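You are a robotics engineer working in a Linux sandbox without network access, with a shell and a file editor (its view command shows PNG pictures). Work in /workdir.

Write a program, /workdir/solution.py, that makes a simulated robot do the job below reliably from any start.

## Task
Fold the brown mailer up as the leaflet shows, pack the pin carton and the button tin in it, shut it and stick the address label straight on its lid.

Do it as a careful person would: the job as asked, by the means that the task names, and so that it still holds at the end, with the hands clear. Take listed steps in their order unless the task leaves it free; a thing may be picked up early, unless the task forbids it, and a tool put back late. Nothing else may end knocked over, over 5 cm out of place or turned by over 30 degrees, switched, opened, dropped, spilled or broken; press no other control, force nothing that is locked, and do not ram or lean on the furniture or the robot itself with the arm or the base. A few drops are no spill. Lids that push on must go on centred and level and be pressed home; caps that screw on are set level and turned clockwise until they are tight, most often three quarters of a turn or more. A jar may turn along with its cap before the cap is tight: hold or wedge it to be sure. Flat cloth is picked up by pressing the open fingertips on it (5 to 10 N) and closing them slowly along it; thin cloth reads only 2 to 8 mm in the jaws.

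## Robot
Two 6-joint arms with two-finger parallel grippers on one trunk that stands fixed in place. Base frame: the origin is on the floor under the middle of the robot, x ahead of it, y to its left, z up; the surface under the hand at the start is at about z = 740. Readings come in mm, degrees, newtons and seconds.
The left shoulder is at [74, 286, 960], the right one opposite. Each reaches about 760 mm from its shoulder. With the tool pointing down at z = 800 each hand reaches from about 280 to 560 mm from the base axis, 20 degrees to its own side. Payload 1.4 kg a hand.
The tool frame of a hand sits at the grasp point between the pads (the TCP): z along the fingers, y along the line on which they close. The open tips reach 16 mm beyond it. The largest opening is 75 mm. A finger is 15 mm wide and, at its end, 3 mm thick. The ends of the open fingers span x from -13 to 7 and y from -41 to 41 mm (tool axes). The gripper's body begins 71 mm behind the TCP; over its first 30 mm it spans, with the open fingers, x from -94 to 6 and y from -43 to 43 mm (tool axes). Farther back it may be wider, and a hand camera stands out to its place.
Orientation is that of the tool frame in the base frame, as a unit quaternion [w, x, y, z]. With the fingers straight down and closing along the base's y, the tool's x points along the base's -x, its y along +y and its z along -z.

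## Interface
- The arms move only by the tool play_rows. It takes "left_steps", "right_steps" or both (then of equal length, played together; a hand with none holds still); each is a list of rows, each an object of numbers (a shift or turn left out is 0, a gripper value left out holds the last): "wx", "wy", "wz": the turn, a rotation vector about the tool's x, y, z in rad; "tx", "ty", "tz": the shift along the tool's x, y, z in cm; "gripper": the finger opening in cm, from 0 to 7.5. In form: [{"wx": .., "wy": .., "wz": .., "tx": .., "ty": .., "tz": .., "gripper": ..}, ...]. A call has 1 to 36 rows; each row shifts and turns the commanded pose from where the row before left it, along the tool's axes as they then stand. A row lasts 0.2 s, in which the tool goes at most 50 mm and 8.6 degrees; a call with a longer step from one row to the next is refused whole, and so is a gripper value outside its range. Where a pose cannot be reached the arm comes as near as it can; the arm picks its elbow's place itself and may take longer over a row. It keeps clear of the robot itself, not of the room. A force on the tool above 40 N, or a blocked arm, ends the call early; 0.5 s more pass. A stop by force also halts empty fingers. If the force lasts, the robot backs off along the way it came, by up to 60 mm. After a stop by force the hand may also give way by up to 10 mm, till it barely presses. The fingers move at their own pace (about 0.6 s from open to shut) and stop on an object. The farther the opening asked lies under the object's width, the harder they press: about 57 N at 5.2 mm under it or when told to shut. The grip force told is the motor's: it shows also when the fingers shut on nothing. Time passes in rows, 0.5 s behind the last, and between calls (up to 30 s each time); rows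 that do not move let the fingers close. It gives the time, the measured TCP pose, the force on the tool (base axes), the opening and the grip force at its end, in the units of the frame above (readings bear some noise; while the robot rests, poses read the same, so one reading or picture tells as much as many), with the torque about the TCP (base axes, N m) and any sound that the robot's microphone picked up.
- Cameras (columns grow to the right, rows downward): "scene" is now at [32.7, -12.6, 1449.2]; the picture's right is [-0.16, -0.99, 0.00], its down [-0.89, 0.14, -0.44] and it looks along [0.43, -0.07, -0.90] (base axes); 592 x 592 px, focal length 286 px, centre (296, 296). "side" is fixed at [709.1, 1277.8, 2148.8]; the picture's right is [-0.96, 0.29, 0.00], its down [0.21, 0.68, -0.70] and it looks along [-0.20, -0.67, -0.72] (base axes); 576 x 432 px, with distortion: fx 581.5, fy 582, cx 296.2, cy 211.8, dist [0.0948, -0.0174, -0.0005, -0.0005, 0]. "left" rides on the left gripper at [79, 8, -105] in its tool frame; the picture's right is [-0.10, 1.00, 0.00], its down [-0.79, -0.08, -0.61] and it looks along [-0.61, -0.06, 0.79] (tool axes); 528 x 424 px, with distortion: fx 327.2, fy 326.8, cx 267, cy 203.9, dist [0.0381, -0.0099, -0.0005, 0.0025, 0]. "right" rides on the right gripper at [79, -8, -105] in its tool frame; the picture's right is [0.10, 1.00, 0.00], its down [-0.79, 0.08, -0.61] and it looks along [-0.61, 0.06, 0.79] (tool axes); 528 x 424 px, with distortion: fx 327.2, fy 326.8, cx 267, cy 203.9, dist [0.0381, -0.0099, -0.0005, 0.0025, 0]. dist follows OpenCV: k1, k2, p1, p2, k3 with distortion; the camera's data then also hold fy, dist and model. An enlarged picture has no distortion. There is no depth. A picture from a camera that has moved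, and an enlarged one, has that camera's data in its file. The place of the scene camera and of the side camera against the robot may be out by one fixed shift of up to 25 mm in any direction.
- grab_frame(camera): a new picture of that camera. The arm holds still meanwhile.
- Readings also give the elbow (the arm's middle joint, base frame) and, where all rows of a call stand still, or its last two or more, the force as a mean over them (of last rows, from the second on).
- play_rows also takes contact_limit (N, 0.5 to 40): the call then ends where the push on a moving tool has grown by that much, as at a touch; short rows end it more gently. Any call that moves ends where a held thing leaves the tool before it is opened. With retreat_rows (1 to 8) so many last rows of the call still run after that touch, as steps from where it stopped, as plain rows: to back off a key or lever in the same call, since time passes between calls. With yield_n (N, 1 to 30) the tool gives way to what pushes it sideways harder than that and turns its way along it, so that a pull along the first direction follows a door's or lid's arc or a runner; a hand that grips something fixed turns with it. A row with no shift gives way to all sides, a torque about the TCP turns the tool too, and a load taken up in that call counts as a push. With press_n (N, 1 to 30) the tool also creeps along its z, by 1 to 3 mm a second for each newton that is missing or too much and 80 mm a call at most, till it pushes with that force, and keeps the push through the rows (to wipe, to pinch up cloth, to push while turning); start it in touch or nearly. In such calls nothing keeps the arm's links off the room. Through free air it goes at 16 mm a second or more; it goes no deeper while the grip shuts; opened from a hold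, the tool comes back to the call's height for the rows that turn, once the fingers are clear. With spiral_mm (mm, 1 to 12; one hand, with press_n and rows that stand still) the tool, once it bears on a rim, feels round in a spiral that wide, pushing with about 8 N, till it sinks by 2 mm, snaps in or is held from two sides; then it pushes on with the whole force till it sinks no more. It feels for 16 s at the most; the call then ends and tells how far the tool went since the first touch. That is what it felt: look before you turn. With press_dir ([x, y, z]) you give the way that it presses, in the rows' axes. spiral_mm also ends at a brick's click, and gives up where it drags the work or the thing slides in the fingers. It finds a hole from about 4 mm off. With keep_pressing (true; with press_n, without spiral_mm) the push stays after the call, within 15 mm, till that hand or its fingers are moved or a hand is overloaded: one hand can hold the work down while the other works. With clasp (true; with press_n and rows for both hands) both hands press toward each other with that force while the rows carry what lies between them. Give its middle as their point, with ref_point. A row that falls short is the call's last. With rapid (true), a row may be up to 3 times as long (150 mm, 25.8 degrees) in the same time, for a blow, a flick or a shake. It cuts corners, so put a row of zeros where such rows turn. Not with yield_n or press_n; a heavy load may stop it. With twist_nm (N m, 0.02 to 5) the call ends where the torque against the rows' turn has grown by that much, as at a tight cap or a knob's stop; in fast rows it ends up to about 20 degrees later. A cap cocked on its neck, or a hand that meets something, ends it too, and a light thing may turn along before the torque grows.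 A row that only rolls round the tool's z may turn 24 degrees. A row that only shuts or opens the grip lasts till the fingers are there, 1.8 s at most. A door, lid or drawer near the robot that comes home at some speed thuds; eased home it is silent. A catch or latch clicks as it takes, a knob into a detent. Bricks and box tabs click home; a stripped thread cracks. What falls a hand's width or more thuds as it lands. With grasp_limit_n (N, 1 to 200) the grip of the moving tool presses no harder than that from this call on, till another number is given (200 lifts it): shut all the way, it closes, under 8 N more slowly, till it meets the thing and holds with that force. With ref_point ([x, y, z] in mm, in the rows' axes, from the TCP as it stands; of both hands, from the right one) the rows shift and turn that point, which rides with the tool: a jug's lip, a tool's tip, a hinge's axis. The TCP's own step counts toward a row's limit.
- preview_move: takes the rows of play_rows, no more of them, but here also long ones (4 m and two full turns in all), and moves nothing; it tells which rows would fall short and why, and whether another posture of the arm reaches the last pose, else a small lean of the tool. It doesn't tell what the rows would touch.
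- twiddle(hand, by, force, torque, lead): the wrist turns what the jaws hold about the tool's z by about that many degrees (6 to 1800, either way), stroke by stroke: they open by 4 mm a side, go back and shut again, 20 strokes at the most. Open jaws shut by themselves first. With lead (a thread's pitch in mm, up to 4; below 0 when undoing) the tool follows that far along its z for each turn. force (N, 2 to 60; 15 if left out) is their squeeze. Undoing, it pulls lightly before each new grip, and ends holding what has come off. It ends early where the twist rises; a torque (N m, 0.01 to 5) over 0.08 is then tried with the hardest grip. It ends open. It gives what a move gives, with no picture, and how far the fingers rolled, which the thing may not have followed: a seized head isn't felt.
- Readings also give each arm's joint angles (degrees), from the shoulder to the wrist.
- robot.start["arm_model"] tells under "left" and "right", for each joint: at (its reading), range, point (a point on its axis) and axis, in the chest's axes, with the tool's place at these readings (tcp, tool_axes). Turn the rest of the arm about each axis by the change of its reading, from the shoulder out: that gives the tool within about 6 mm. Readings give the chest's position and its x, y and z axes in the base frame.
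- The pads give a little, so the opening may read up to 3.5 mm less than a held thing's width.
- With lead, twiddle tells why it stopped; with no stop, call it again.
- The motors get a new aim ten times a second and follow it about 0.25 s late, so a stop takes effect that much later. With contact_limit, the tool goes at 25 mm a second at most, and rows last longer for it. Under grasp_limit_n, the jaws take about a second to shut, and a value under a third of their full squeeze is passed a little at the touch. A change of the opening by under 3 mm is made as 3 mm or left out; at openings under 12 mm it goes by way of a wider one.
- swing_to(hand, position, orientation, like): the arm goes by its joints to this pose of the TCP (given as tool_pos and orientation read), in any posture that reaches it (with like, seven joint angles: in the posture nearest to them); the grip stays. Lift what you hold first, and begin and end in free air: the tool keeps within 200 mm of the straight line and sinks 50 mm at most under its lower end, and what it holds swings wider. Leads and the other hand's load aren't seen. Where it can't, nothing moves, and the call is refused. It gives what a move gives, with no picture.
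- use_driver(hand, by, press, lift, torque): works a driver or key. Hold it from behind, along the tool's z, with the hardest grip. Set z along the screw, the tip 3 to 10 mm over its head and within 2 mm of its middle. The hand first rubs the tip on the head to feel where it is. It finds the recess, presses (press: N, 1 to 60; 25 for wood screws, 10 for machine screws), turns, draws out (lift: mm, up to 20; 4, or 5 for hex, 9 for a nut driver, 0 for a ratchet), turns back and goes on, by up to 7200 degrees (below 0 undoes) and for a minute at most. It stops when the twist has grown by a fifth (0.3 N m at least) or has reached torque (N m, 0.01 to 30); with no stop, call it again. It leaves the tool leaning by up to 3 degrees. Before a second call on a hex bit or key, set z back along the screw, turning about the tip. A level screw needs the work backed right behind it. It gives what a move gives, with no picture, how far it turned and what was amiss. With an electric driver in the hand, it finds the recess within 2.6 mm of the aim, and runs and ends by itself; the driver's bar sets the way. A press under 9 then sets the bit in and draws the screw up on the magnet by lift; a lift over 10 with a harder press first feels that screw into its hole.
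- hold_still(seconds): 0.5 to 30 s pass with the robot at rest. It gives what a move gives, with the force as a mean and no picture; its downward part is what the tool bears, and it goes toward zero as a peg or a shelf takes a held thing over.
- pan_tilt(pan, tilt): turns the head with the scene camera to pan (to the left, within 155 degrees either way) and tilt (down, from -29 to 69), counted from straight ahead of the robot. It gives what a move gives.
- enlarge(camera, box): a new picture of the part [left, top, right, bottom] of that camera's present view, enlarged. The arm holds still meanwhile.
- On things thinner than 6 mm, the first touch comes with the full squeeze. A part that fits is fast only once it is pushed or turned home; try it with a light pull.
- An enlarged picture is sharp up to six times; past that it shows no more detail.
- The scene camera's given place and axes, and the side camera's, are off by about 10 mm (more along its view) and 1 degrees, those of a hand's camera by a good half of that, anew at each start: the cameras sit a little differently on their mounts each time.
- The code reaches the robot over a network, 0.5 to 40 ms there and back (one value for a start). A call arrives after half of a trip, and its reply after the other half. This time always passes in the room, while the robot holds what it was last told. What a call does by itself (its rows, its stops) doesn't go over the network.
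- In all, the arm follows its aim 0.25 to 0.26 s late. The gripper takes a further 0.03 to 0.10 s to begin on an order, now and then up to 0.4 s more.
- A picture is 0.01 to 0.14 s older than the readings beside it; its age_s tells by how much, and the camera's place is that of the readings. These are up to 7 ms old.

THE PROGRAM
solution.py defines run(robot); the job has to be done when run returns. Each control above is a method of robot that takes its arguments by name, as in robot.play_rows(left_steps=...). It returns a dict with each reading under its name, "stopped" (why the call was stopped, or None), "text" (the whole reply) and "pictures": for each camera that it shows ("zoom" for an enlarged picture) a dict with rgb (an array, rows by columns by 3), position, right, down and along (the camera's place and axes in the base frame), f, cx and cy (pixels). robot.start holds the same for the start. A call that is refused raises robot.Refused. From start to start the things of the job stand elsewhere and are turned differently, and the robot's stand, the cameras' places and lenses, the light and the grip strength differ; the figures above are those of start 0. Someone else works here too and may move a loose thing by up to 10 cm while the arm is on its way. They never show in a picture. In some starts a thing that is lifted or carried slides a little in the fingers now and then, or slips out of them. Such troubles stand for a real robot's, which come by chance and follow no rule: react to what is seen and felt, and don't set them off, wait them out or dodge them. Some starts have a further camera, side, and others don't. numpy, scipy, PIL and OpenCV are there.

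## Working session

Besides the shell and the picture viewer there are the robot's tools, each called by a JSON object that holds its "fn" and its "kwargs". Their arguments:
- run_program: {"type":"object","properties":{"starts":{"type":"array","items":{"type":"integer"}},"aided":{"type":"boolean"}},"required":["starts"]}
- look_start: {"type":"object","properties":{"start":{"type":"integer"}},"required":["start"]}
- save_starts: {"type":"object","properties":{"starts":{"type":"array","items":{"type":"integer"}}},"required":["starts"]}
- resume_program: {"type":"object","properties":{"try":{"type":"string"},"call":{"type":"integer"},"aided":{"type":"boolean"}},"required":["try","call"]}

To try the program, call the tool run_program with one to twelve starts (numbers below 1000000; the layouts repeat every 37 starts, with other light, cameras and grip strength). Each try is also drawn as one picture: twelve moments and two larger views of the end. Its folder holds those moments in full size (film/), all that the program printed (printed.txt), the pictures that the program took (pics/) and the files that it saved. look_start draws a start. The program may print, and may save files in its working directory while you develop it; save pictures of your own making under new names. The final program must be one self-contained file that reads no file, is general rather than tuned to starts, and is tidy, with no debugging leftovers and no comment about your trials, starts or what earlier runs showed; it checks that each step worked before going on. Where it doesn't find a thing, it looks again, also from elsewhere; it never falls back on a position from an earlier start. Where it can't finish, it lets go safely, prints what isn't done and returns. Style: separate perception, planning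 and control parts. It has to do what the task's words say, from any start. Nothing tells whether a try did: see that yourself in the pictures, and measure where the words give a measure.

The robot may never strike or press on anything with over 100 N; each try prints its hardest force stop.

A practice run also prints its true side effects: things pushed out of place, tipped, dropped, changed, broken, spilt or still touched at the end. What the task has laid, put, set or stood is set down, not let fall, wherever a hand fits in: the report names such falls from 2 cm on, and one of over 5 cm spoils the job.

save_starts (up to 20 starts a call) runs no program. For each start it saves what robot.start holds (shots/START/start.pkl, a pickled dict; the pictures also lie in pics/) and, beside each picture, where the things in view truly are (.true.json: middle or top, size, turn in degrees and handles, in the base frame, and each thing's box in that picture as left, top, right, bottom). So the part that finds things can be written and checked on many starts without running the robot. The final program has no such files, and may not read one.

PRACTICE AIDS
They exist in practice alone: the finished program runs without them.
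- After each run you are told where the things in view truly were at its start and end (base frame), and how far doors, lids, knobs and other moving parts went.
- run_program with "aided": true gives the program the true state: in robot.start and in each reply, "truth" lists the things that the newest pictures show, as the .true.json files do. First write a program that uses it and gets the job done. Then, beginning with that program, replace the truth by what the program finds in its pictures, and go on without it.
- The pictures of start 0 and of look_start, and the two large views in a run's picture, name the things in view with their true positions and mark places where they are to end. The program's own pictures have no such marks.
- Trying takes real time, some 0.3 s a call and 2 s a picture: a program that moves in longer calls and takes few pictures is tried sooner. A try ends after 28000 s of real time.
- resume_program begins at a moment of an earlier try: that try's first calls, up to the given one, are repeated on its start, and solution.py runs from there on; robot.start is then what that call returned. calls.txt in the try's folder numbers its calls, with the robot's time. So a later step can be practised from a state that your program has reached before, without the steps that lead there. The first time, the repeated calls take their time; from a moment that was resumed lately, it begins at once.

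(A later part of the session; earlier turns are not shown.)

View /workdir/runs/084_start28/m.png

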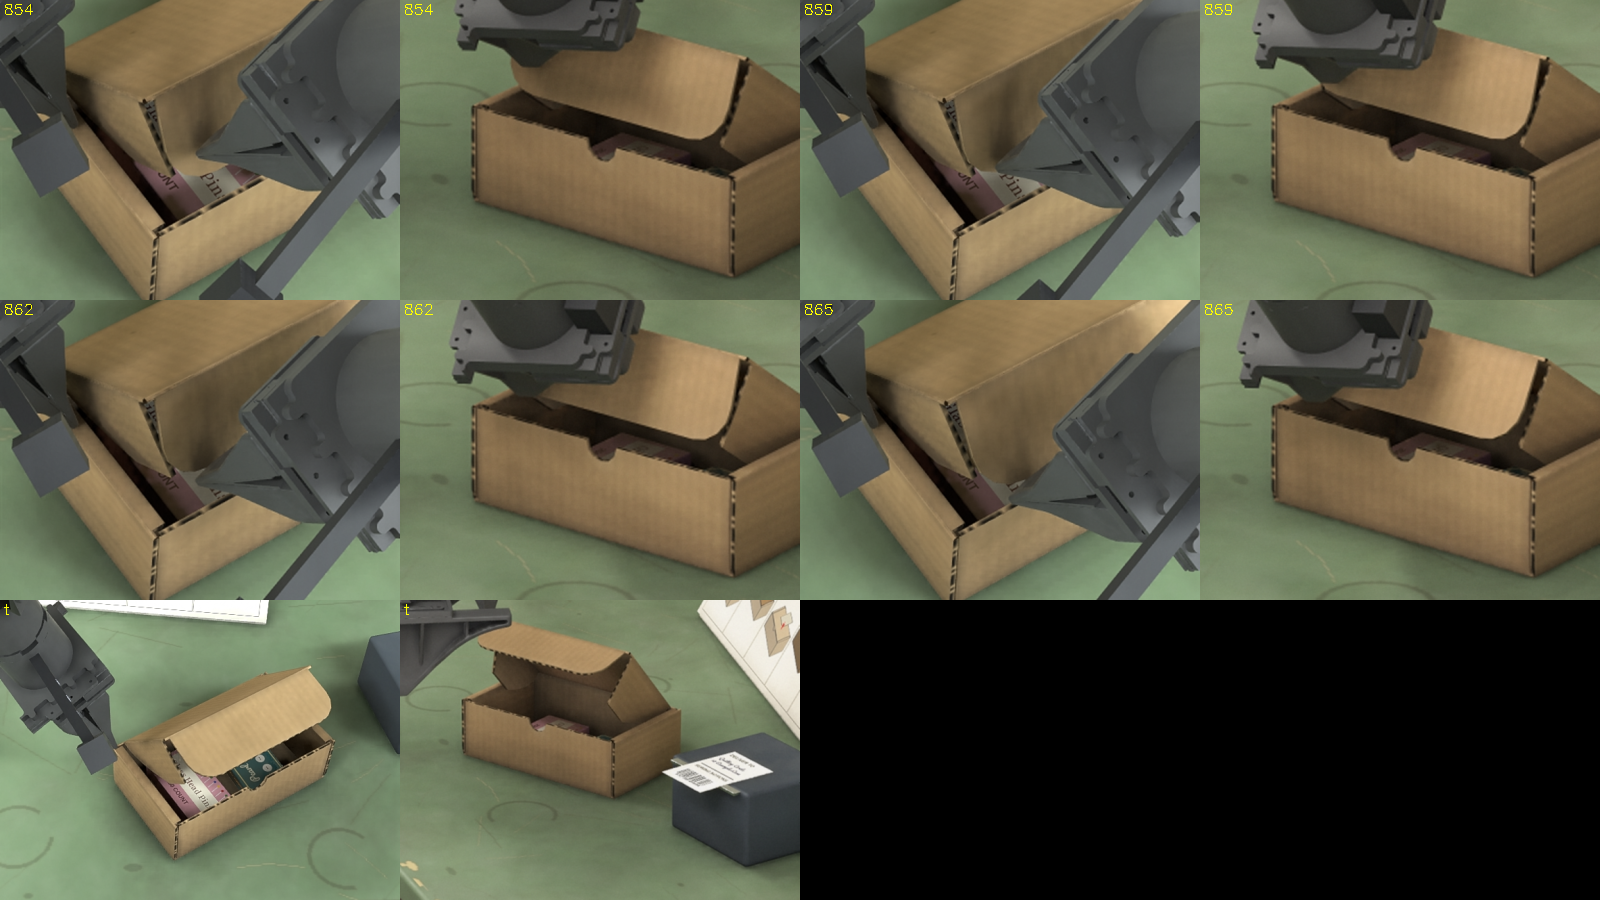

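```bash
cd /workdir && wc -l src/*.py dev/*.py exp/*.py && cat mk.sh && cat src/a_geom.py src/b_model.py
```

```text
  288 src/a_geom.py
  128 src/b_model.py
  334 src/d_plan.py
  380 src/e_strokes.py
  136 src/f_control.py
  171 src/g_job.py
   47 dev/flat.py
  120 dev/h.py
   67 dev/lib.py
   15 dev/mont.py
    7 exp/t1.py
   16 exp/t2.py
   22 exp/t3.py
   10 exp/t4.py
   17 exp/t5.py
    4 exp/t6.py
   24 exp/t7.py
   12 exp/t8.py
   22 exp/t9.py
 1820 total
#!/bin/bash
# mk.sh exp/file [run call]
cd /workdir; cat src/*.py dev/h.py ${2:+runs/$2/ck$3.txt} $1 > solution.py; python3 -m py_compile solution.py
import re
from collections import namedtuple
from functools import cached_property
from itertools import groupby, product

import cv2
import numpy as np
from scipy.ndimage import map_coordinates
from scipy.optimize import least_squares
from scipy.sparse import coo_matrix
from scipy.sparse.csgraph import dijkstra
from scipy.spatial.transform import Rotation

HANDS = ("left", "right")
EX, EY, EZ = np.eye(3)


class Trouble(Exception):
    """A step could not be done."""


# =========================================================================== geometry

def rot(vector):
    """Rotation matrices of rotation vectors (rad)."""
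    vector = np.asarray(vector, float)
    if vector.ndim == 1:
        return cv2.Rodrigues(vector)[0]
    return Rotation.from_rotvec(vector.reshape(-1, 3)).as_matrix().reshape(vector.shape + (3,))


def rotvec(matrix):
    return Rotation.from_matrix(matrix[:3, :3]).as_rotvec()


def turn(axis, degrees):
    return rot(np.radians(degrees)[..., None] * np.asarray(axis, float))


def frame(position=(0, 0, 0), rotation=np.eye(3)):
    T = np.zeros(np.broadcast_shapes(np.shape(position)[:-1], np.shape(rotation)[:-2]) + (4, 4))
    T[..., :3, :3], T[..., :3, 3], T[..., 3, 3] = rotation, position, 1
    return T


def small_frame(six):
    """Frame of a rotation vector followed by a shift."""
    return frame(six[3:], rot(six[:3]))


def level_frame(place, z):
    """Frames of places (x, y, yaw) at a height."""
    place = np.asarray(place, float)
    return frame(place * [1, 1, 0] + z * EZ, turn(EZ, place[..., 2]))


def inverse(T):
    return frame(-T[:3, :3].T @ T[:3, 3], T[:3, :3].T)


def apply(T, points):
    return np.asarray(points, float) @ T[:3, :3].T + T[:3, 3]


def about(point, axis, degrees):
    """Frame that turns about a line."""
    R = turn(axis, degrees)
    return frame(point - R @ point, R)


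def norm(v):
    return np.linalg.norm(v, axis=-1)


def unit(v):
    return v / np.maximum(norm(v)[..., None], 1e-12)


def sind(degrees):
    return np.sin(np.radians(degrees))


def cosd(degrees):
    return np.cos(np.radians(degrees))


def bearing(v):
    return np.degrees(np.arctan2(v[..., 1], v[..., 0]))


def wrap(degrees, period=360):
    return (degrees + period / 2) % period - period / 2


def gap(A, B):
    """Distance (mm) and angle (degrees) between frames."""
    cosine = ((A[..., :3, :3] * B[..., :3, :3]).sum((-1, -2)) - 1) / 2
    return norm(A[..., :3, 3] - B[..., :3, 3]), np.degrees(np.arccos(np.clip(cosine, -1, 1)))


def blend(A, B, share):
    share = np.asarray(share)[..., None]
    step = rotvec(A[:3, :3].T @ B[:3, :3])
    return frame(A[:3, 3] + share * (B[:3, 3] - A[:3, 3]), A[:3, :3] @ rot(step * share))


def between(A, B, mm, degrees):
    """Frames that lead from A to B in steps no longer than given."""
    far, angle = gap(A, B)
    count = int(max(1, np.ceil(far / mm), np.ceil(angle / degrees)))
    return blend(A, B, np.arange(1, count + 1) / count)


def rectangle(length, width):
    return np.array([[1, -1, 0], [1, 1, 0], [-1, 1, 0], [-1, -1, 0]]) * [length / 2, width / 2, 0]


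def along_outline(outline, spacing, trim=0):
    """Points along an anticlockwise outline, and the outward normal at each."""
    points, normals = [], []
    for a, b in zip(outline, np.roll(outline, -1, 0)):
        length = norm(b - a)
        count = int(np.ceil((length - 2 * trim) / spacing))
        for i in range(count):
            points.append(a + unit(b - a) * (trim + (i + 0.5) * (length - 2 * trim) / count))
            normals.append(np.cross(unit(b - a), EZ))
    return np.array(points), np.array(normals)


class Prism:
    """A convex anticlockwise outline with a thickness, placed by a frame at its middle plane."""

    def __init__(self, T, outline, thickness):
        self.T, self.outline, self.thickness = T, outline, thickness
        sides = unit(np.roll(outline, -1, 0) - outline)
        self.normals = np.c_[sides[:, 1], -sides[:, 0]] @ T[:3, :2].T
        self.limits = (self.normals * apply(T, outline)).sum(1)

    def at(self, T):
        return Prism(T, self.outline, self.thickness)

    def distance(self, points):
        beside = (points @ self.normals.T - self.limits).max(-1)
        above = np.abs((points - self.T[:3, 3]) @ self.T[:3, 2]) - self.thickness / 2
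        return np.hypot(np.maximum(beside, 0), np.maximum(above, 0)) + np.minimum(np.maximum(beside, above), 0)


# =========================================================================== the robot

JOINTS = [0, 1, 3, 4, 5, 6]
LOW, HIGH = np.radians([[-148, -88, 2, -88, 2, -118], [173, 118, 175, 88, 178, 118]])
SHOULDER = np.array([60, -300, 960.0])
UPPER_ARM, FOREARM, CRANK = 264.0, np.hypot(245, 60), np.arctan2(60, 245)
BEAM = Prism(frame([40, 0, 819]), rectangle(244, 800), 86)
TIP = np.array([0, 0, 16.0])


def attitude(heading, pitch=0, roll=0):
    """Tool rotation: fingers down with the body towards heading, tipped forward, rolled about the heading."""
    return turn(EZ, heading) @ turn(EX, roll) @ turn(EY, -pitch) @ np.diag([-1.0, 1, -1])


def tool_at(point, rotation, tip=TIP):
    """Tool frame that puts a point of the tool at a point."""
    return frame(point - rotation @ tip, rotation)


def tool_frame(reply, hand):
    w, x, y, z = reply[hand + "_orientation"]
    return frame(reply[hand + "_tool_pos"], Rotation.from_quat([x, y, z, w]).as_matrix())


def linkage(q, side):
    """Tool frames of joint angles, and a point on and the direction of each joint's axis."""
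    q1, q2, q3, q4, q5, q6 = np.moveaxis(q, -1, 0)[..., None]
    out, across = np.cos(q1) * EX + np.sin(q1) * EY, np.cos(q1) * EY - np.sin(q1) * EX

    def leaning(angle):
        return np.cos(angle) * EZ + np.sin(angle) * out

    shoulder = SHOULDER + 20 * out
    elbow = shoulder + UPPER_ARM * leaning(q2)
    cuff = elbow + FOREARM * leaning(q2 + q3 - CRANK)
    ahead, below = leaning(q2 + q3 + q4), leaning(q2 + q3 + q4 + np.pi / 2)
    wrist = cuff + 74 * ahead
    z = np.sin(q5) * ahead + np.cos(q5) * across
    x = np.cos(q6) * below + np.sin(q6) * np.cross(z, below)
    mirror = np.array([1, -side, 1.0])
    T = frame((wrist + 166.3 * z + 44 * x) * mirror,
              np.stack([x * mirror, np.cross(z * mirror, x * mirror), z * mirror], -1))
    points = np.stack([SHOULDER + 0 * out, shoulder, elbow, cuff, wrist - 39.5 * below, wrist + 35.3 * z], -2)
    axes = np.stack([EZ + 0 * out, across, across, across, below, z], -2)
    return T, points * mirror, axes * mirror * -side


def joint_angles(T, side):
    """Joint angles of tool frames, and how many degrees they keep from the arm's limits."""
    mirror = np.array([1, -side, 1.0])
    x, z = T[..., :3, 0] * mirror, T[..., :3, 2] * mirror
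    wrist = T[..., :3, 3] * mirror - 166.3 * z - 44 * x - SHOULDER
    q1 = np.arctan2(wrist[..., 1], wrist[..., 0])
    c, s = np.cos(q1), np.sin(q1)
    dip = np.arctan2(-z[..., 2], z[..., 0] * c + z[..., 1] * s)
    q5 = np.arccos(np.clip(z[..., 1] * c - z[..., 0] * s, -1, 1))
    below = -np.stack([np.sin(dip) * c, np.sin(dip) * s, np.cos(dip)], -1)
    q6 = np.arctan2((np.cross(z, below) * x).sum(-1), (below * x).sum(-1))
    out, up = norm(wrist[..., :2]) - 20 - 74 * np.cos(dip), wrist[..., 2] + 74 * np.sin(dip)
    bend = np.arccos(np.clip((out ** 2 + up ** 2 - UPPER_ARM ** 2 - FOREARM ** 2) / (2 * UPPER_ARM * FOREARM), -1, 1))
    q2 = np.arctan2(out, up) - np.arctan2(FOREARM * np.sin(bend), UPPER_ARM + FOREARM * np.cos(bend))
    q = np.stack([q1, q2, bend + CRANK, dip - q2 - bend - CRANK + np.pi / 2, q5, q6], -1)
    return q, np.degrees(np.minimum(np.minimum(q - LOW, HIGH - q).min(-1), bend - 0.3))


class Arm:
    """One arm: where its tool truly is for given joint readings, as far as that has been measured."""

    PLAY = np.radians([0.09, 0.07, 0.02, 0.03, 0.08, 0.08])
    FLEX = np.radians([0, 0.081, -0.022, 0.313, 0.176, 0])
    WRIST_PLAY = np.radians([0, 0, 0, 0.15, 0, 0])
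    GAIN = np.radians([0.12, -0.28, 0.07, 0.1, -0.21, 0.03])
    MIDDLE = np.radians([40, 35, 75, 60, 90, 0])
    LEAN = about(1000 * EZ, EY, -0.8)
    WEIGHTS = np.triu(np.ones((6, 5)), -1) * np.array([1.47, 0.98, 0.47, 0.4, 0.7]) * 9.81e-3

    # Balls (x, y, z, radius) in the tool frame that stand for one shut finger and for the rest of the hand.
    FINGER = np.array([(x, radius, z, radius) for z, radius, back, count in
                       ((14, 2, -6, 2), (4, 3, -14, 3), (-7, 4, -23, 3), (-20, 6.5, -33, 3), (-36, 10, -45, 3),
                        (-56, 14, -58, 3)) for x in np.linspace(back, 7 - radius, count)])
    PALM = np.array([(x, y, -86, 16) for x in (-80, -56, -32, -8) for y in (-29, 0, 29)]
                    + [(-44, 0, -125, 36), (15, 0, -122, 12), (45, 0, -118, 12), (84, 0, -112, 25)], float)
    RADII = np.r_[FINGER[:, 3].repeat(2), PALM[:, 3], 36, 42, 50, 45, 50, 50, 50]
    BEHIND_FINGERS, WHOLE = slice(2 * len(FINGER), None), slice(None)

    def __init__(self, start, hand):
        self.hand = hand
        self.side = 1 if hand == "left" else -1
        self.shoulder = SHOULDER * [1, -self.side, 1]
        self.offsets, self.mount_error, self.shift = np.zeros(6), np.zeros(6), np.zeros(3)
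        self.q = joint_angles(tool_frame(start, hand), self.side)[0]
        self.aim = self.q.copy()
        self.way = np.zeros(6)
        self.opening = start[hand + "_gripper_width"]

    def strain(self, q):
        """How far the joints lie from their readings through the gears' error and the arm's weight."""
        T, points, axes = linkage(q, self.side)
        hand = (T @ [-40, 0, -90, 1])[..., None, :3]
        centres = np.concatenate([(points[..., 1:4, :] + points[..., 2:5, :]) / 2, points[..., 5:, :], hand], -2)
        levers = self.WEIGHTS @ centres - self.WEIGHTS.sum(1)[:, None] * points
        load = levers[..., 0] * axes[..., 1] - levers[..., 1] * axes[..., 0]
        return self.FLEX * load + self.WRIST_PLAY * np.tanh(load / 0.05) + self.GAIN * (q - self.MIDDLE)

    def pose_at(self, q, way=0):
        true = q + self.strain(q) - self.PLAY * way + self.offsets
        return frame(self.shift) @ self.LEAN @ linkage(true, self.side)[0]

    @property
    def pose(self):
        return self.pose_at(self.q, self.way)

    @property
    def aimed(self):
        return self.pose_at(self.aim)

    def reach(self, goals, exact=True):
        """Joint readings at which the tool is truly at the goals, and the degrees left to the arm's limits."""
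        q = joint_angles(inverse(frame(self.shift) @ self.LEAN) @ goals, self.side)[0]
        straight = q[..., 2] - CRANK - 0.3
        q = q - self.offsets
        if exact:
            q = q - self.strain(q)
        return q, np.degrees(np.minimum(np.minimum(q - LOW, HIGH - q).min(-1), straight))

    @classmethod
    def hand_balls(cls, T, opening):
        finger = cls.FINGER[:, :3] + np.broadcast_to(opening, len(T))[:, None, None] / 2 * EY
        palm = np.broadcast_to(cls.PALM[:, :3], (len(T), len(cls.PALM), 3))
        fingers = np.stack([finger, finger * [1, -1, 1]], 2).reshape(len(T), -1, 3)
        return np.concatenate([fingers, palm], 1) @ T[:, :3, :3].transpose(0, 2, 1) + T[:, None, :3, 3]

    def balls(self, q, opening):
        """Centres of the balls of RADII for rows of joint readings."""
        T, points, axes = linkage(np.atleast_2d(q) + self.offsets, self.side)
        elbow, cuff, outward = points[:, 2], points[:, 3], self.side * axes[:, 4]
        wrist, motor = points[:, 4] - 39.5 * outward, points[:, 4] + 26 * outward
        links = [wrist, motor] + [cuff + (elbow - cuff) * i / 4 for i in range(5)]
        balls = np.concatenate([self.hand_balls(T, opening), np.stack(links, 1)], 1)
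        return apply(frame(self.shift) @ self.LEAN, balls)


# =========================================================================== the things of the job

TABLE = 740.0
TABLE_FRICTION = 0.35
CARD = 2.8
CREASE_SPRING = 0.0115  # N mm for each degree and each mm of a crease's length
ITEM_HEIGHT = 17.0
ITEMS = {"pin carton": (90, 52), "button tin": (80, 50)}


def mirrored(half):
    return half + [(-x, y) for x, y in reversed(half)]


def blank_panels():
    """The flat blank, x to its right and y to its back: name -> (parent, point on the crease, outward, outline)."""
    panels = {
        "base": (None, (0, 0), (0, 1), mirrored([(93.3, -54), (93.3, 54)])),
        "front": ("base", (0, -54), (0, -1),
                  mirrored([(3, -101), (8, -104), (11, -111.6), (89.9, -111.6), (89.9, -54)])),
        "back": ("base", (0, 54), (0, 1), mirrored([(89.9, 54), (89.9, 112)])),
        "lid": ("back", (0, 112), (0, 1), mirrored([(82.3, 112), (82.3, 216.6)])),
        "tuck": ("lid", (0, 216.6), (0, 1),
                 mirrored([(77.5, 216.6), (77.5, 247), (75.7, 256), (70.5, 263.5), (63, 267.5), (55, 268.7)])),
    }
    ear = [(89.9, 57.6), (137, 57.6), (140.3, 61), (140.3, 95), (115, 108.7), (89.9, 110.2)]
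    for letter, s in (("R", 1), ("L", -1)):
        sided = {
            "outer": ("base", (93.3, 0), [(93.3, -55.6), (151.2, -55.6), (151.2, 55.6), (93.3, 55.6)]),
            "top": ("outer" + letter, (151.2, 0), [(151.2, -51.5), (158.1, -51.3), (158.1, 51.3), (151.2, 51.5)]),
            "inner": ("top" + letter, (158.1, 0), [(158.1, -51.3), (215.2, -49), (215.2, 49), (158.1, 51.3)]),
            "back_ear": ("back", (89.9, 83), ear),
            "front_ear": ("front", (89.9, -83), [(x, -y) for x, y in reversed(ear)]),
            "wing": ("lid", (82.3, 164), [(82.3, 115.5), (92, 117.1), (100, 121.1), (108, 127.3), (118, 138.6),
                                          (131.4, 158), (131.4, 193.3), (82.3, 210.6)]),
        }
        for name, (parent, (x, y), outline) in sided.items():
            panels[name + letter] = (parent, (s * x, y), (s, 0), [(s * a, b) for a, b in outline][::s])
    return {name: (parent, np.r_[point, 0.0], np.r_[outward, 0.0], np.c_[outline, np.zeros(len(outline))])
            for name, (parent, point, outward, outline) in panels.items()}


PANELS = blank_panels()
HULLS = {name: outline[cv2.convexHull(outline[:, :2].astype(np.float32), returnPoints=False).ravel()]
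         for name, (_, _, _, outline) in PANELS.items()}


def hanging_on(name):
    """A panel and all that turn with it."""
    return [name] + [each for child in PANELS if PANELS[child][0] == name for each in hanging_on(child)]


def crease_length(name):
    _, _, outward, outline = PANELS[name]
    return np.ptp(outline @ np.cross(outward, EZ))


def side_panels(letter):
    return [name + letter for name in ("outer", "top", "inner", "front_ear", "back_ear")]


class Mailer:
    """Where the mailer lies (x, y, yaw) and how far each crease is folded (degrees).

    Beside the creases, heel is how far the base is tipped to its right, and rear how far to its back.
    """

    def __init__(self, place, **folds):
        self.place = np.array(place, float)
        self.folds = {**dict.fromkeys([*PANELS, "heel", "rear"], 0.0), **folds}
        self.base = level_frame(self.place, TABLE + CARD / 2)
        self.known = {"base": about(93.3 * np.sign(self["heel"]) * EX, EY, self["heel"]) @ about(54 * EY, -EX, self["rear"])}

    def __getitem__(self, name):
        return self.folds[name]

    def but(self, place=None, **folds):
        return Mailer(self.place if place is None else place, **{**self.folds, **folds})

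    def towards(self, other, count):
        """Shapes that lead in equal steps to another one."""
        return [self.but(**{name: self[name] + (other[name] - self[name]) * (i + 1) / count for name in self.folds})
                for i in range(count)]

    def slope(self, name):
        """Degrees between a panel and the table."""
        return np.degrees(np.arccos(np.clip(self.folded(name)[2, 2], -1, 1)))

    def folded(self, name):
        """Frame that takes a panel's points from the flat blank to where they are against the base."""
        if name not in self.known:
            parent, point, outward, _ = PANELS[name]
            self.known[name] = self.folded(parent) @ about(point, [outward[1], -outward[0], 0], self[name])
        return self.known[name]

    def crease(self, name):
        """Frame on a panel's crease, against the base: x along it, y where the panel lies unfolded, z inward."""
        parent, point, outward, _ = PANELS[name]
        return self.folded(parent) @ frame(point, np.c_[[outward[1], -outward[0], 0], outward, EZ])

    @cached_property
    def solids(self):
        return [Prism(self.folded(name), HULLS[name], CARD) for name in PANELS]

    def side_is_home(self, letter):
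        return self["outer" + letter] > 80 and self["top" + letter] + self["inner" + letter] > 168

    def holds(self, item):
        corners = apply(inverse(self.base) @ item.T, item.outline)
        return (np.abs(corners) < [90, 58, 45]).all()

    def lies_flat(self, name):
        return np.abs(apply(self.folded(name), HULLS[name])[:, 2]).max() < 8


class World:
    """What is known of the table and of the things on it."""

    def __init__(self):
        self.mailer = None
        self.things = {}
        self.edge = np.array([1, 0, -330.0])

    def on_table(self, points):
        """How far points lie behind the table's near edge."""
        return points[..., :2] @ self.edge[:2] + self.edge[2]
```

```bash
cd /workdir && cat src/d_plan.py
```

```text
# =========================================================================== planning: room and reach

Step = namedtuple("Step", "pose opening pace wait squeeze force foot exact shape",
                  defaults=(15, 0, 200, None, TIP, False, None))
Step.__doc__ = """A tool pose, reached at pace (mm a row) and kept for wait (s).

The tool exerts force with its point foot; shape is the mailer as it then is.
"""
Plan = namedtuple("Plan", "arm stroke helper hold")


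class Stroke:
    """What one hand does, against the mailer's base: it comes to the first step, works, and leaves."""

    def __init__(self, work, leave, footing=(), touches=(), merit=0):
        self.work, self.leave, self.touches, self.merit = work, leave, touches, merit
        self.steps = work + leave
        self.footing = np.reshape(footing, (-1, 3))
        self.poses = np.array([step.pose for step in self.steps])
        self.openings = np.array([step.opening for step in self.steps], float)

    def room(self, balls, mailer):
        """Least room between an arm's balls at each step and those panels that they are not to touch."""
        shapes, least = [step.shape or mailer for step in self.steps], 500
        for shape in set(shapes):
            rows = balls[[each is shape for each in shapes]]
            spared = [solid for name, solid in zip(PANELS, shape.solids)
                      if name not in self.touches and not shape.lies_flat(name)]
            least = min(least, clearance(rows, shape.solids, Arm.BEHIND_FINGERS).min(), clearance(rows, spared).min())
        return least


def roomy(strokes, mailer, least=2):
    """Those strokes in which the hand keeps clear of the mailer; more room is a merit."""
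    kept = []
    for stroke in strokes:
        room = stroke.room(Arm.hand_balls(stroke.poses, stroke.openings), mailer)
        if room >= least:
            stroke.merit += 2 * min(room, 10) + min(room, 22)
            kept.append(stroke)
    return kept


def clearance(balls, solids, part=Arm.WHOLE):
    """For each row of an arm's balls, the room between them and the nearest solid."""
    room = np.full(len(balls), 500.0)
    for solid in solids:
        room = np.minimum(room, (solid.distance(balls[:, part]) - Arm.RADII[:balls.shape[1]][part]).min(1))
    return room


def apart(balls, others):
    """For each row of an arm's balls, the room between them and the other arm."""
    squares = (balls ** 2).sum(-1)[..., None] + (others ** 2).sum(-1) - 2 * balls @ others.T
    return (np.sqrt(np.abs(squares)) - Arm.RADII[:, None] - Arm.RADII).min((1, 2))


def height(balls, part):
    return (balls[:, part, 2] - Arm.RADII[part]).min(1) - TABLE


def sweep(arm, start, end, mm=40, degrees=7):
    """Rows of a straight move in joint space."""
    T = linkage(np.linspace(start, end, 21), arm.side)[0]
    far, angle = gap(T[:-1], T[1:])
    count = int(max(1, np.ceil(20 * max(far.max() / mm, angle.max() / degrees))))
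    return np.linspace(start, end, count + 1)[1:]


class Planner:
    """Chooses hands, strokes, ways through free air, and places for the mailer."""

    HANDY = np.array([430, 0, -90])  # the place of the mailer that suits both hands best

    def __init__(self, world, arms):
        self.world, self.arms = world, arms
        self.random = np.random.default_rng(0)

    def other(self, arm):
        return next(each for each in self.arms if each is not arm)

    def room(self, balls, spare=()):
        """Room of an arm's balls from the robot's body and the things beside the mailer."""
        things = [solid for name, solid in self.world.things.items() if name not in spare]
        return clearance(balls, things + [BEAM])

    def path(self, arm, goal, opening, load=None):
        """Rows that take an arm through free air to the joint readings goal; load holds points of what it carries."""
        other, mailer = self.other(arm), self.world.mailer
        others = other.balls(other.aim, other.opening)[0]

        def room(rows):
            balls = arm.balls(rows, opening)
            rooms = [self.room(balls), apart(balls, others) - 10, height(balls, Arm.WHOLE)]
            if mailer:
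                rooms.append(clearance(apply(inverse(mailer.base), balls), mailer.solids))
            if load is not None:
                carried = np.array([apply(T, load) for T in arm.pose_at(rows)])
                rooms += [solid.distance(apply(inverse(mailer.base), carried)).min(1) for solid in mailer.solids]
                rooms += [solid.distance(carried).min(1) for solid in self.world.things.values()]
            return np.array(rooms), balls[:, 0]

        ends, tips = room(np.array([arm.aim, goal]))

        def free(a, b):
            rows = sweep(arm, a, b, 15, 5)
            left, tip = room(rows)
            needed = np.minimum(25, (ends[:, None] - 3 + 0.1 * norm(tip[:, None] - tips)).min(2))
            return (left >= needed).all()

        if free(arm.aim, goal):
            return sweep(arm, arm.aim, goal)
        nodes = np.vstack([arm.aim, goal, self.stations(arm, goal)])
        lengths = norm((nodes[:, None] - nodes) * [3, 3, 3, 1.5, 1.5, 1]) + 0.2
        checked = set()
        for _ in range(1500):
            cost, before = dijkstra(lengths, indices=1, return_predecessors=True)
            if not np.isfinite(cost[0]):
                break
            route = [0]
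            while route[-1] != 1:
                route.append(before[route[-1]])
            for a, b in zip(route, route[1:]):
                if (a, b) not in checked and not free(nodes[a], nodes[b]):
                    lengths[a, b] = lengths[b, a] = 0
                    break
                checked.add((a, b))
            else:
                return np.vstack([sweep(arm, nodes[a], nodes[b]) for a, b in zip(route, route[1:])])
        raise Trouble(f"no free way for the {arm.hand} arm")

    def stations(self, arm, goal):
        """Postures by way of which an arm may go to goal."""
        ends = arm.pose_at(np.array([arm.aim, goal]))
        poses = [frame(up * EZ) @ T @ frame(-back * EZ) for T in ends
                 for up, back in ((40, 0), (100, 0), (180, 0), (0, 50), (0, 110), (70, 70))]
        for share in self.random.uniform(0, 1, 50):
            T = arm.pose_at(arm.aim + share * (goal - arm.aim))
            poses.append(frame(self.random.uniform([-130, -150, 0], [100, 150, 220])) @ T)
        rows, slack = arm.reach(np.array(poses))
        return np.vstack([rows[slack > 3], self.parked(arm)])

    @staticmethod
    def parked(arm):
        return arm.reach(frame([250, 440 * arm.side, 1010], attitude(15 * arm.side)))[0]

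    @staticmethod
    def slack(arm, stroke, bases):
        """Degrees that an arm keeps from its limits in a stroke, for each frame of the mailer's base."""
        rows, slack = arm.reach(bases[:, None] @ stroke.poses, exact=False)
        jumps = np.abs(np.diff(rows, axis=1)).max((1, 2)) > 1.3
        return np.where(jumps, -1, slack.min(1))

    def try_stroke(self, arm, stroke, base, margin, spare=()):
        """The arm's balls through a stroke, or None if it would run into something."""
        if (self.world.on_table(apply(base, stroke.footing)) < 8 + margin).any():
            return None
        balls = arm.balls(arm.reach(base @ stroke.poses, exact=False)[0], stroke.openings)
        if self.room(balls, spare).min() < 6 + margin or height(balls, Arm.BEHIND_FINGERS).min() < 3:
            return None
        if height(balls, Arm.WHOLE).min() < -5:
            return None
        return balls if stroke.room(apply(inverse(base), balls), self.world.mailer) >= 1 else None

    def choose(self, strokes, holds, bases, margin=0, spare=(), arms=None):
        """The first of the bases at which one of the strokes can be done, and the best plan for it there.

        The other hand does one of the holds meanwhile, unless that is None.
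        """
        def ranked(options):
            pairs = list(product(arms or self.arms, options))
            slack = np.array([self.slack(arm, stroke, bases) for arm, stroke in pairs]).reshape(-1, len(bases))
            merit = np.array([stroke.merit for _, stroke in pairs])[:, None]
            return pairs, np.where(slack > 2.5 + margin / 4, np.minimum(slack, 20) + merit, -np.inf)

        def fitting(pairs, scores, base):
            for i in np.argsort(-scores)[:np.isfinite(scores).sum()]:
                balls = self.try_stroke(*pairs[i], base, margin, spare)
                if balls is not None:
                    yield (*pairs[i], balls)

        if not strokes or holds == []:
            return None, None
        pairs, scores = ranked(strokes)
        indices = np.flatnonzero(np.isfinite(scores).any(0))
        bases, scores = bases[indices], scores[:, indices]
        helping, help_scores = ranked(holds) if holds and len(bases) else (None, None)
        for k, base in enumerate(bases):
            helpers = None
            for arm, stroke, balls in fitting(pairs, scores[:, k], base):
                if not holds:
                    return indices[k], Plan(arm, stroke, None, None)
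                if helpers is None:
                    helpers = list(fitting(helping, help_scores[:, k], base))
                pairings = [(apart(balls, others[len(hold.work) - 1]).min(), rank, helper, hold)
                            for rank, (helper, hold, others) in enumerate(helpers) if helper is not arm]
                pairings = [each for each in pairings if each[0] > 18 + margin / 2]
                if pairings:
                    return indices[k], Plan(arm, stroke, *max(pairings, key=lambda p: min(p[0], 70) - p[1] / 2)[2:])
        return None, None

    def here(self, strokes, holds=None, **options):
        return self.choose(strokes, holds, self.world.mailer.base[None], **options)[1]

    def slides(self, turning):
        """Places to which the mailer can be slid, what it costs to get there, and the place before each."""
        mailer = self.world.mailer
        axes = [np.arange(250, 620, 20), np.arange(-320, 380, 20), np.arange(0, 360, 10.0) if turning else mailer.place[2:]]
        places = np.stack(np.meshgrid(*axes, indexing="ij"), -1)
        index = np.arange(places.size // 3).reshape(places.shape[:3])
        places = places.reshape(-1, 3)
        start = (norm((places - mailer.place)[:, :2]) + abs(wrap(places[:, 2] - mailer.place[2]))).argmin()

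        cell, corner = 4, np.array([-100, -800, 0])
        floor = np.stack(np.meshgrid(np.arange(300), np.arange(400), 0, indexing="ij"), -1)[:, :, 0] * cell + corner
        floor = floor + (TABLE + 5) * EZ
        free = np.min([solid.distance(floor) for solid in self.world.things.values()] + [norm(floor[..., :2]) - 60], 0)
        rim = np.vstack([apply(mailer.folded(name), np.vstack([hull, along_outline(hull, 30, 10)[0]]))
                         for name, hull in HULLS.items()])
        turned = rim @ turn(EZ, axes[2]).transpose(0, 2, 1)
        spots = (places[::len(axes[2]), None, None, :2] + turned[..., :2]).reshape(len(places), -1, 2)
        cells = np.clip(np.round((spots - corner[:2]) / cell).astype(int), 0, [299, 399])
        room = free[cells[..., 0], cells[..., 1]].min(1)
        room = np.minimum(room, np.where(rim[:, 2] > 25, spots[..., 0] - 165, 500).min(1))
        support = np.minimum(self.world.on_table(places), self.world.on_table(spots.mean(1))) - 35
        room = np.minimum(room, support)
        toll = 1 + (np.maximum(30 - room, 0) / 8) ** 2 + 20 * np.maximum(4 - room, 0)

        sources, targets, costs = [], [], []
        for dx, dy, dyaw in product((-1, 0, 1), (-1, 0, 1), (-1, 0, 1) if turning else [0]):
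            a = index[max(0, -dx):len(axes[0]) - max(0, dx), max(0, -dy):len(axes[1]) - max(0, dy)].ravel()
            b = np.roll(index, (-dx, -dy, -dyaw), (0, 1, 2)).ravel()[a]
            sources.append(a), targets.append(b)
            costs.append(norm(np.array([20 * dx, 20 * dy, 20 * dyaw])) * (toll[a] + toll[b]) / 2)
        graph = coo_matrix((np.concatenate(costs), (np.concatenate(sources), np.concatenate(targets))))
        cost, before = dijkstra(graph.tocsr(), indices=start, return_predecessors=True)
        corners = level_frame(places, 0)[:, :2] @ np.c_[HULLS["base"], np.ones(4)].T
        steady = self.world.on_table(corners.transpose(0, 2, 1)).min(1) > 0
        return places, np.where(steady & (room > 10), cost, np.inf), before

    def route(self, strokes, holds=None, turning=False):
        """Places through which the mailer is slid to where one of the strokes can be done."""
        places, cost, before = self.slides(turning)
        cost = cost + 2 * np.hypot(norm(places[:, :2] - self.HANDY[:2]), 2 * wrap(places[:, 2] - self.HANDY[2]))
        order = np.argsort(cost)[:np.isfinite(cost).sum()]
        for margin in (12, 5):
            for first in range(0, len(order), 200):
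                chunk = order[first:first + 200]
                found, _ = self.choose(strokes, holds, level_frame(places[chunk], TABLE + CARD / 2), margin)
                if found is not None:
                    nodes = [chunk[found]]
                    while before[nodes[-1]] >= 0:
                        nodes.append(before[nodes[-1]])
                    route = np.vstack([self.world.mailer.place, places[nodes[-2::-1] or nodes]])
                    route[:, 2] = np.unwrap(route[:, 2], period=360)
                    route[1:-1] = (route[:-2] + 2 * route[1:-1] + route[2:]) / 4
                    return route
        return None

    def drag(self, route, grips):
        """The plan by which one hand slides the mailer as far as it can along a route, and where that ends."""
        if route is None:
            return None
        bases = level_frame(route, TABLE + CARD / 2)
        best, longest = None, min(3, len(route))
        for arm, grip in product(self.arms, grips):
            carry = Stroke(grip.work[-1:], grip.leave, grip.footing, grip.touches)
            slack = np.minimum(self.slack(arm, carry, bases), self.slack(arm, grip, bases[:1]))
            count = np.r_[slack > 3, False].argmin()
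            if count + 1 <= longest or self.try_stroke(arm, grip, bases[0], 0) is None:
                continue
            count = next((i for i in range(1, count) if self.try_stroke(arm, carry, bases[i], 0) is None), count)
            score = count + (min(slack[:count].min(), 20) + grip.merit + 50) / 200
            if score > longest:
                best, longest = (arm, grip, count), score
        if best is None:
            return None
        arm, grip, count = best
        holding = grip.work[-1]._replace(pace=10, wait=0)
        moves = frame((1.5 if holding.force is None else 0) * EZ) @ inverse(bases[0]) @ bases[:count]
        poses = moves @ holding.pose
        work = grip.work + [holding._replace(pose=pose, force=None if holding.force is None else
                                             holding.force + TABLE_FRICTION * norm(holding.force) * unit(way))
                            for pose, way in zip(poses, np.gradient(poses[:, :3, 3], axis=0))]
        work.append(holding._replace(pose=poses[-1]))
        leave = [step._replace(pose=moves[-1] @ step.pose) for step in grip.leave]
        return Plan(arm, Stroke(work, leave), None, None), route[count - 1]

    def shift(self, strokes, holds):
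        """A plan that takes the mailer towards where one of the strokes can be done, and the place it leads to.

        Pressing fingertips can slide the mailer but not turn it; for that it is taken by a flap, lifted if need be.
        """
        mailer = self.world.mailer
        route = self.route(strokes, holds, turning=True)
        if route is None:
            return None
        grips = handles(mailer)
        drag = self.drag(route, grips)
        if drag:
            return drag
        for name in EDGES:
            if mailer[name] <= RAISED:
                more = handles(mailer.but(**{name: RAISED + 2}), [name])
                plan = self.drag(route, more) and self.here(lifts(mailer, name))
                if plan:
                    return plan, mailer.place
                grips += more
        return self.drag(self.route(grips), presses(mailer))

    def fetch(self, name):
        """A plan that slides an item to where it is easier to pick up, and the shift that it makes."""
        world, item = self.world, self.world.things[name]
        rim = apply(item.T, np.vstack([item.outline, along_outline(item.outline, 20)[0]]))

        def room(shift):
            points = rim + shift
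            rooms = [solid.distance(points).min() for each, solid in world.things.items() if each != name]
            rooms += [solid.distance(apply(inverse(world.mailer.base), points)).min() for solid in world.mailer.solids]
            return min(rooms + [world.on_table(points.mean(0)) - 10])

        def cost(shift):
            far = norm((item.T[:3, 3] + shift - self.arms[0].shoulder)[:2])
            return abs(far - 390) + 0.3 * norm(shift) + 2 * max(0, 50 - room(shift))

        shifts = [length * turn(EZ, angle)[:, 0] for length in (40, 80, 120, 160) for angle in range(0, 360, 20)]
        for shift in sorted(shifts, key=cost):
            if all(room(shift * share) > min(12, room(0 * shift) - 1) for share in np.linspace(0.1, 1, 10)):
                plan = self.here(item_slides(world.mailer, item, shift), spare=[name])
                if plan:
                    return plan, shift
        raise Trouble(f"the {name} is out of reach")
```

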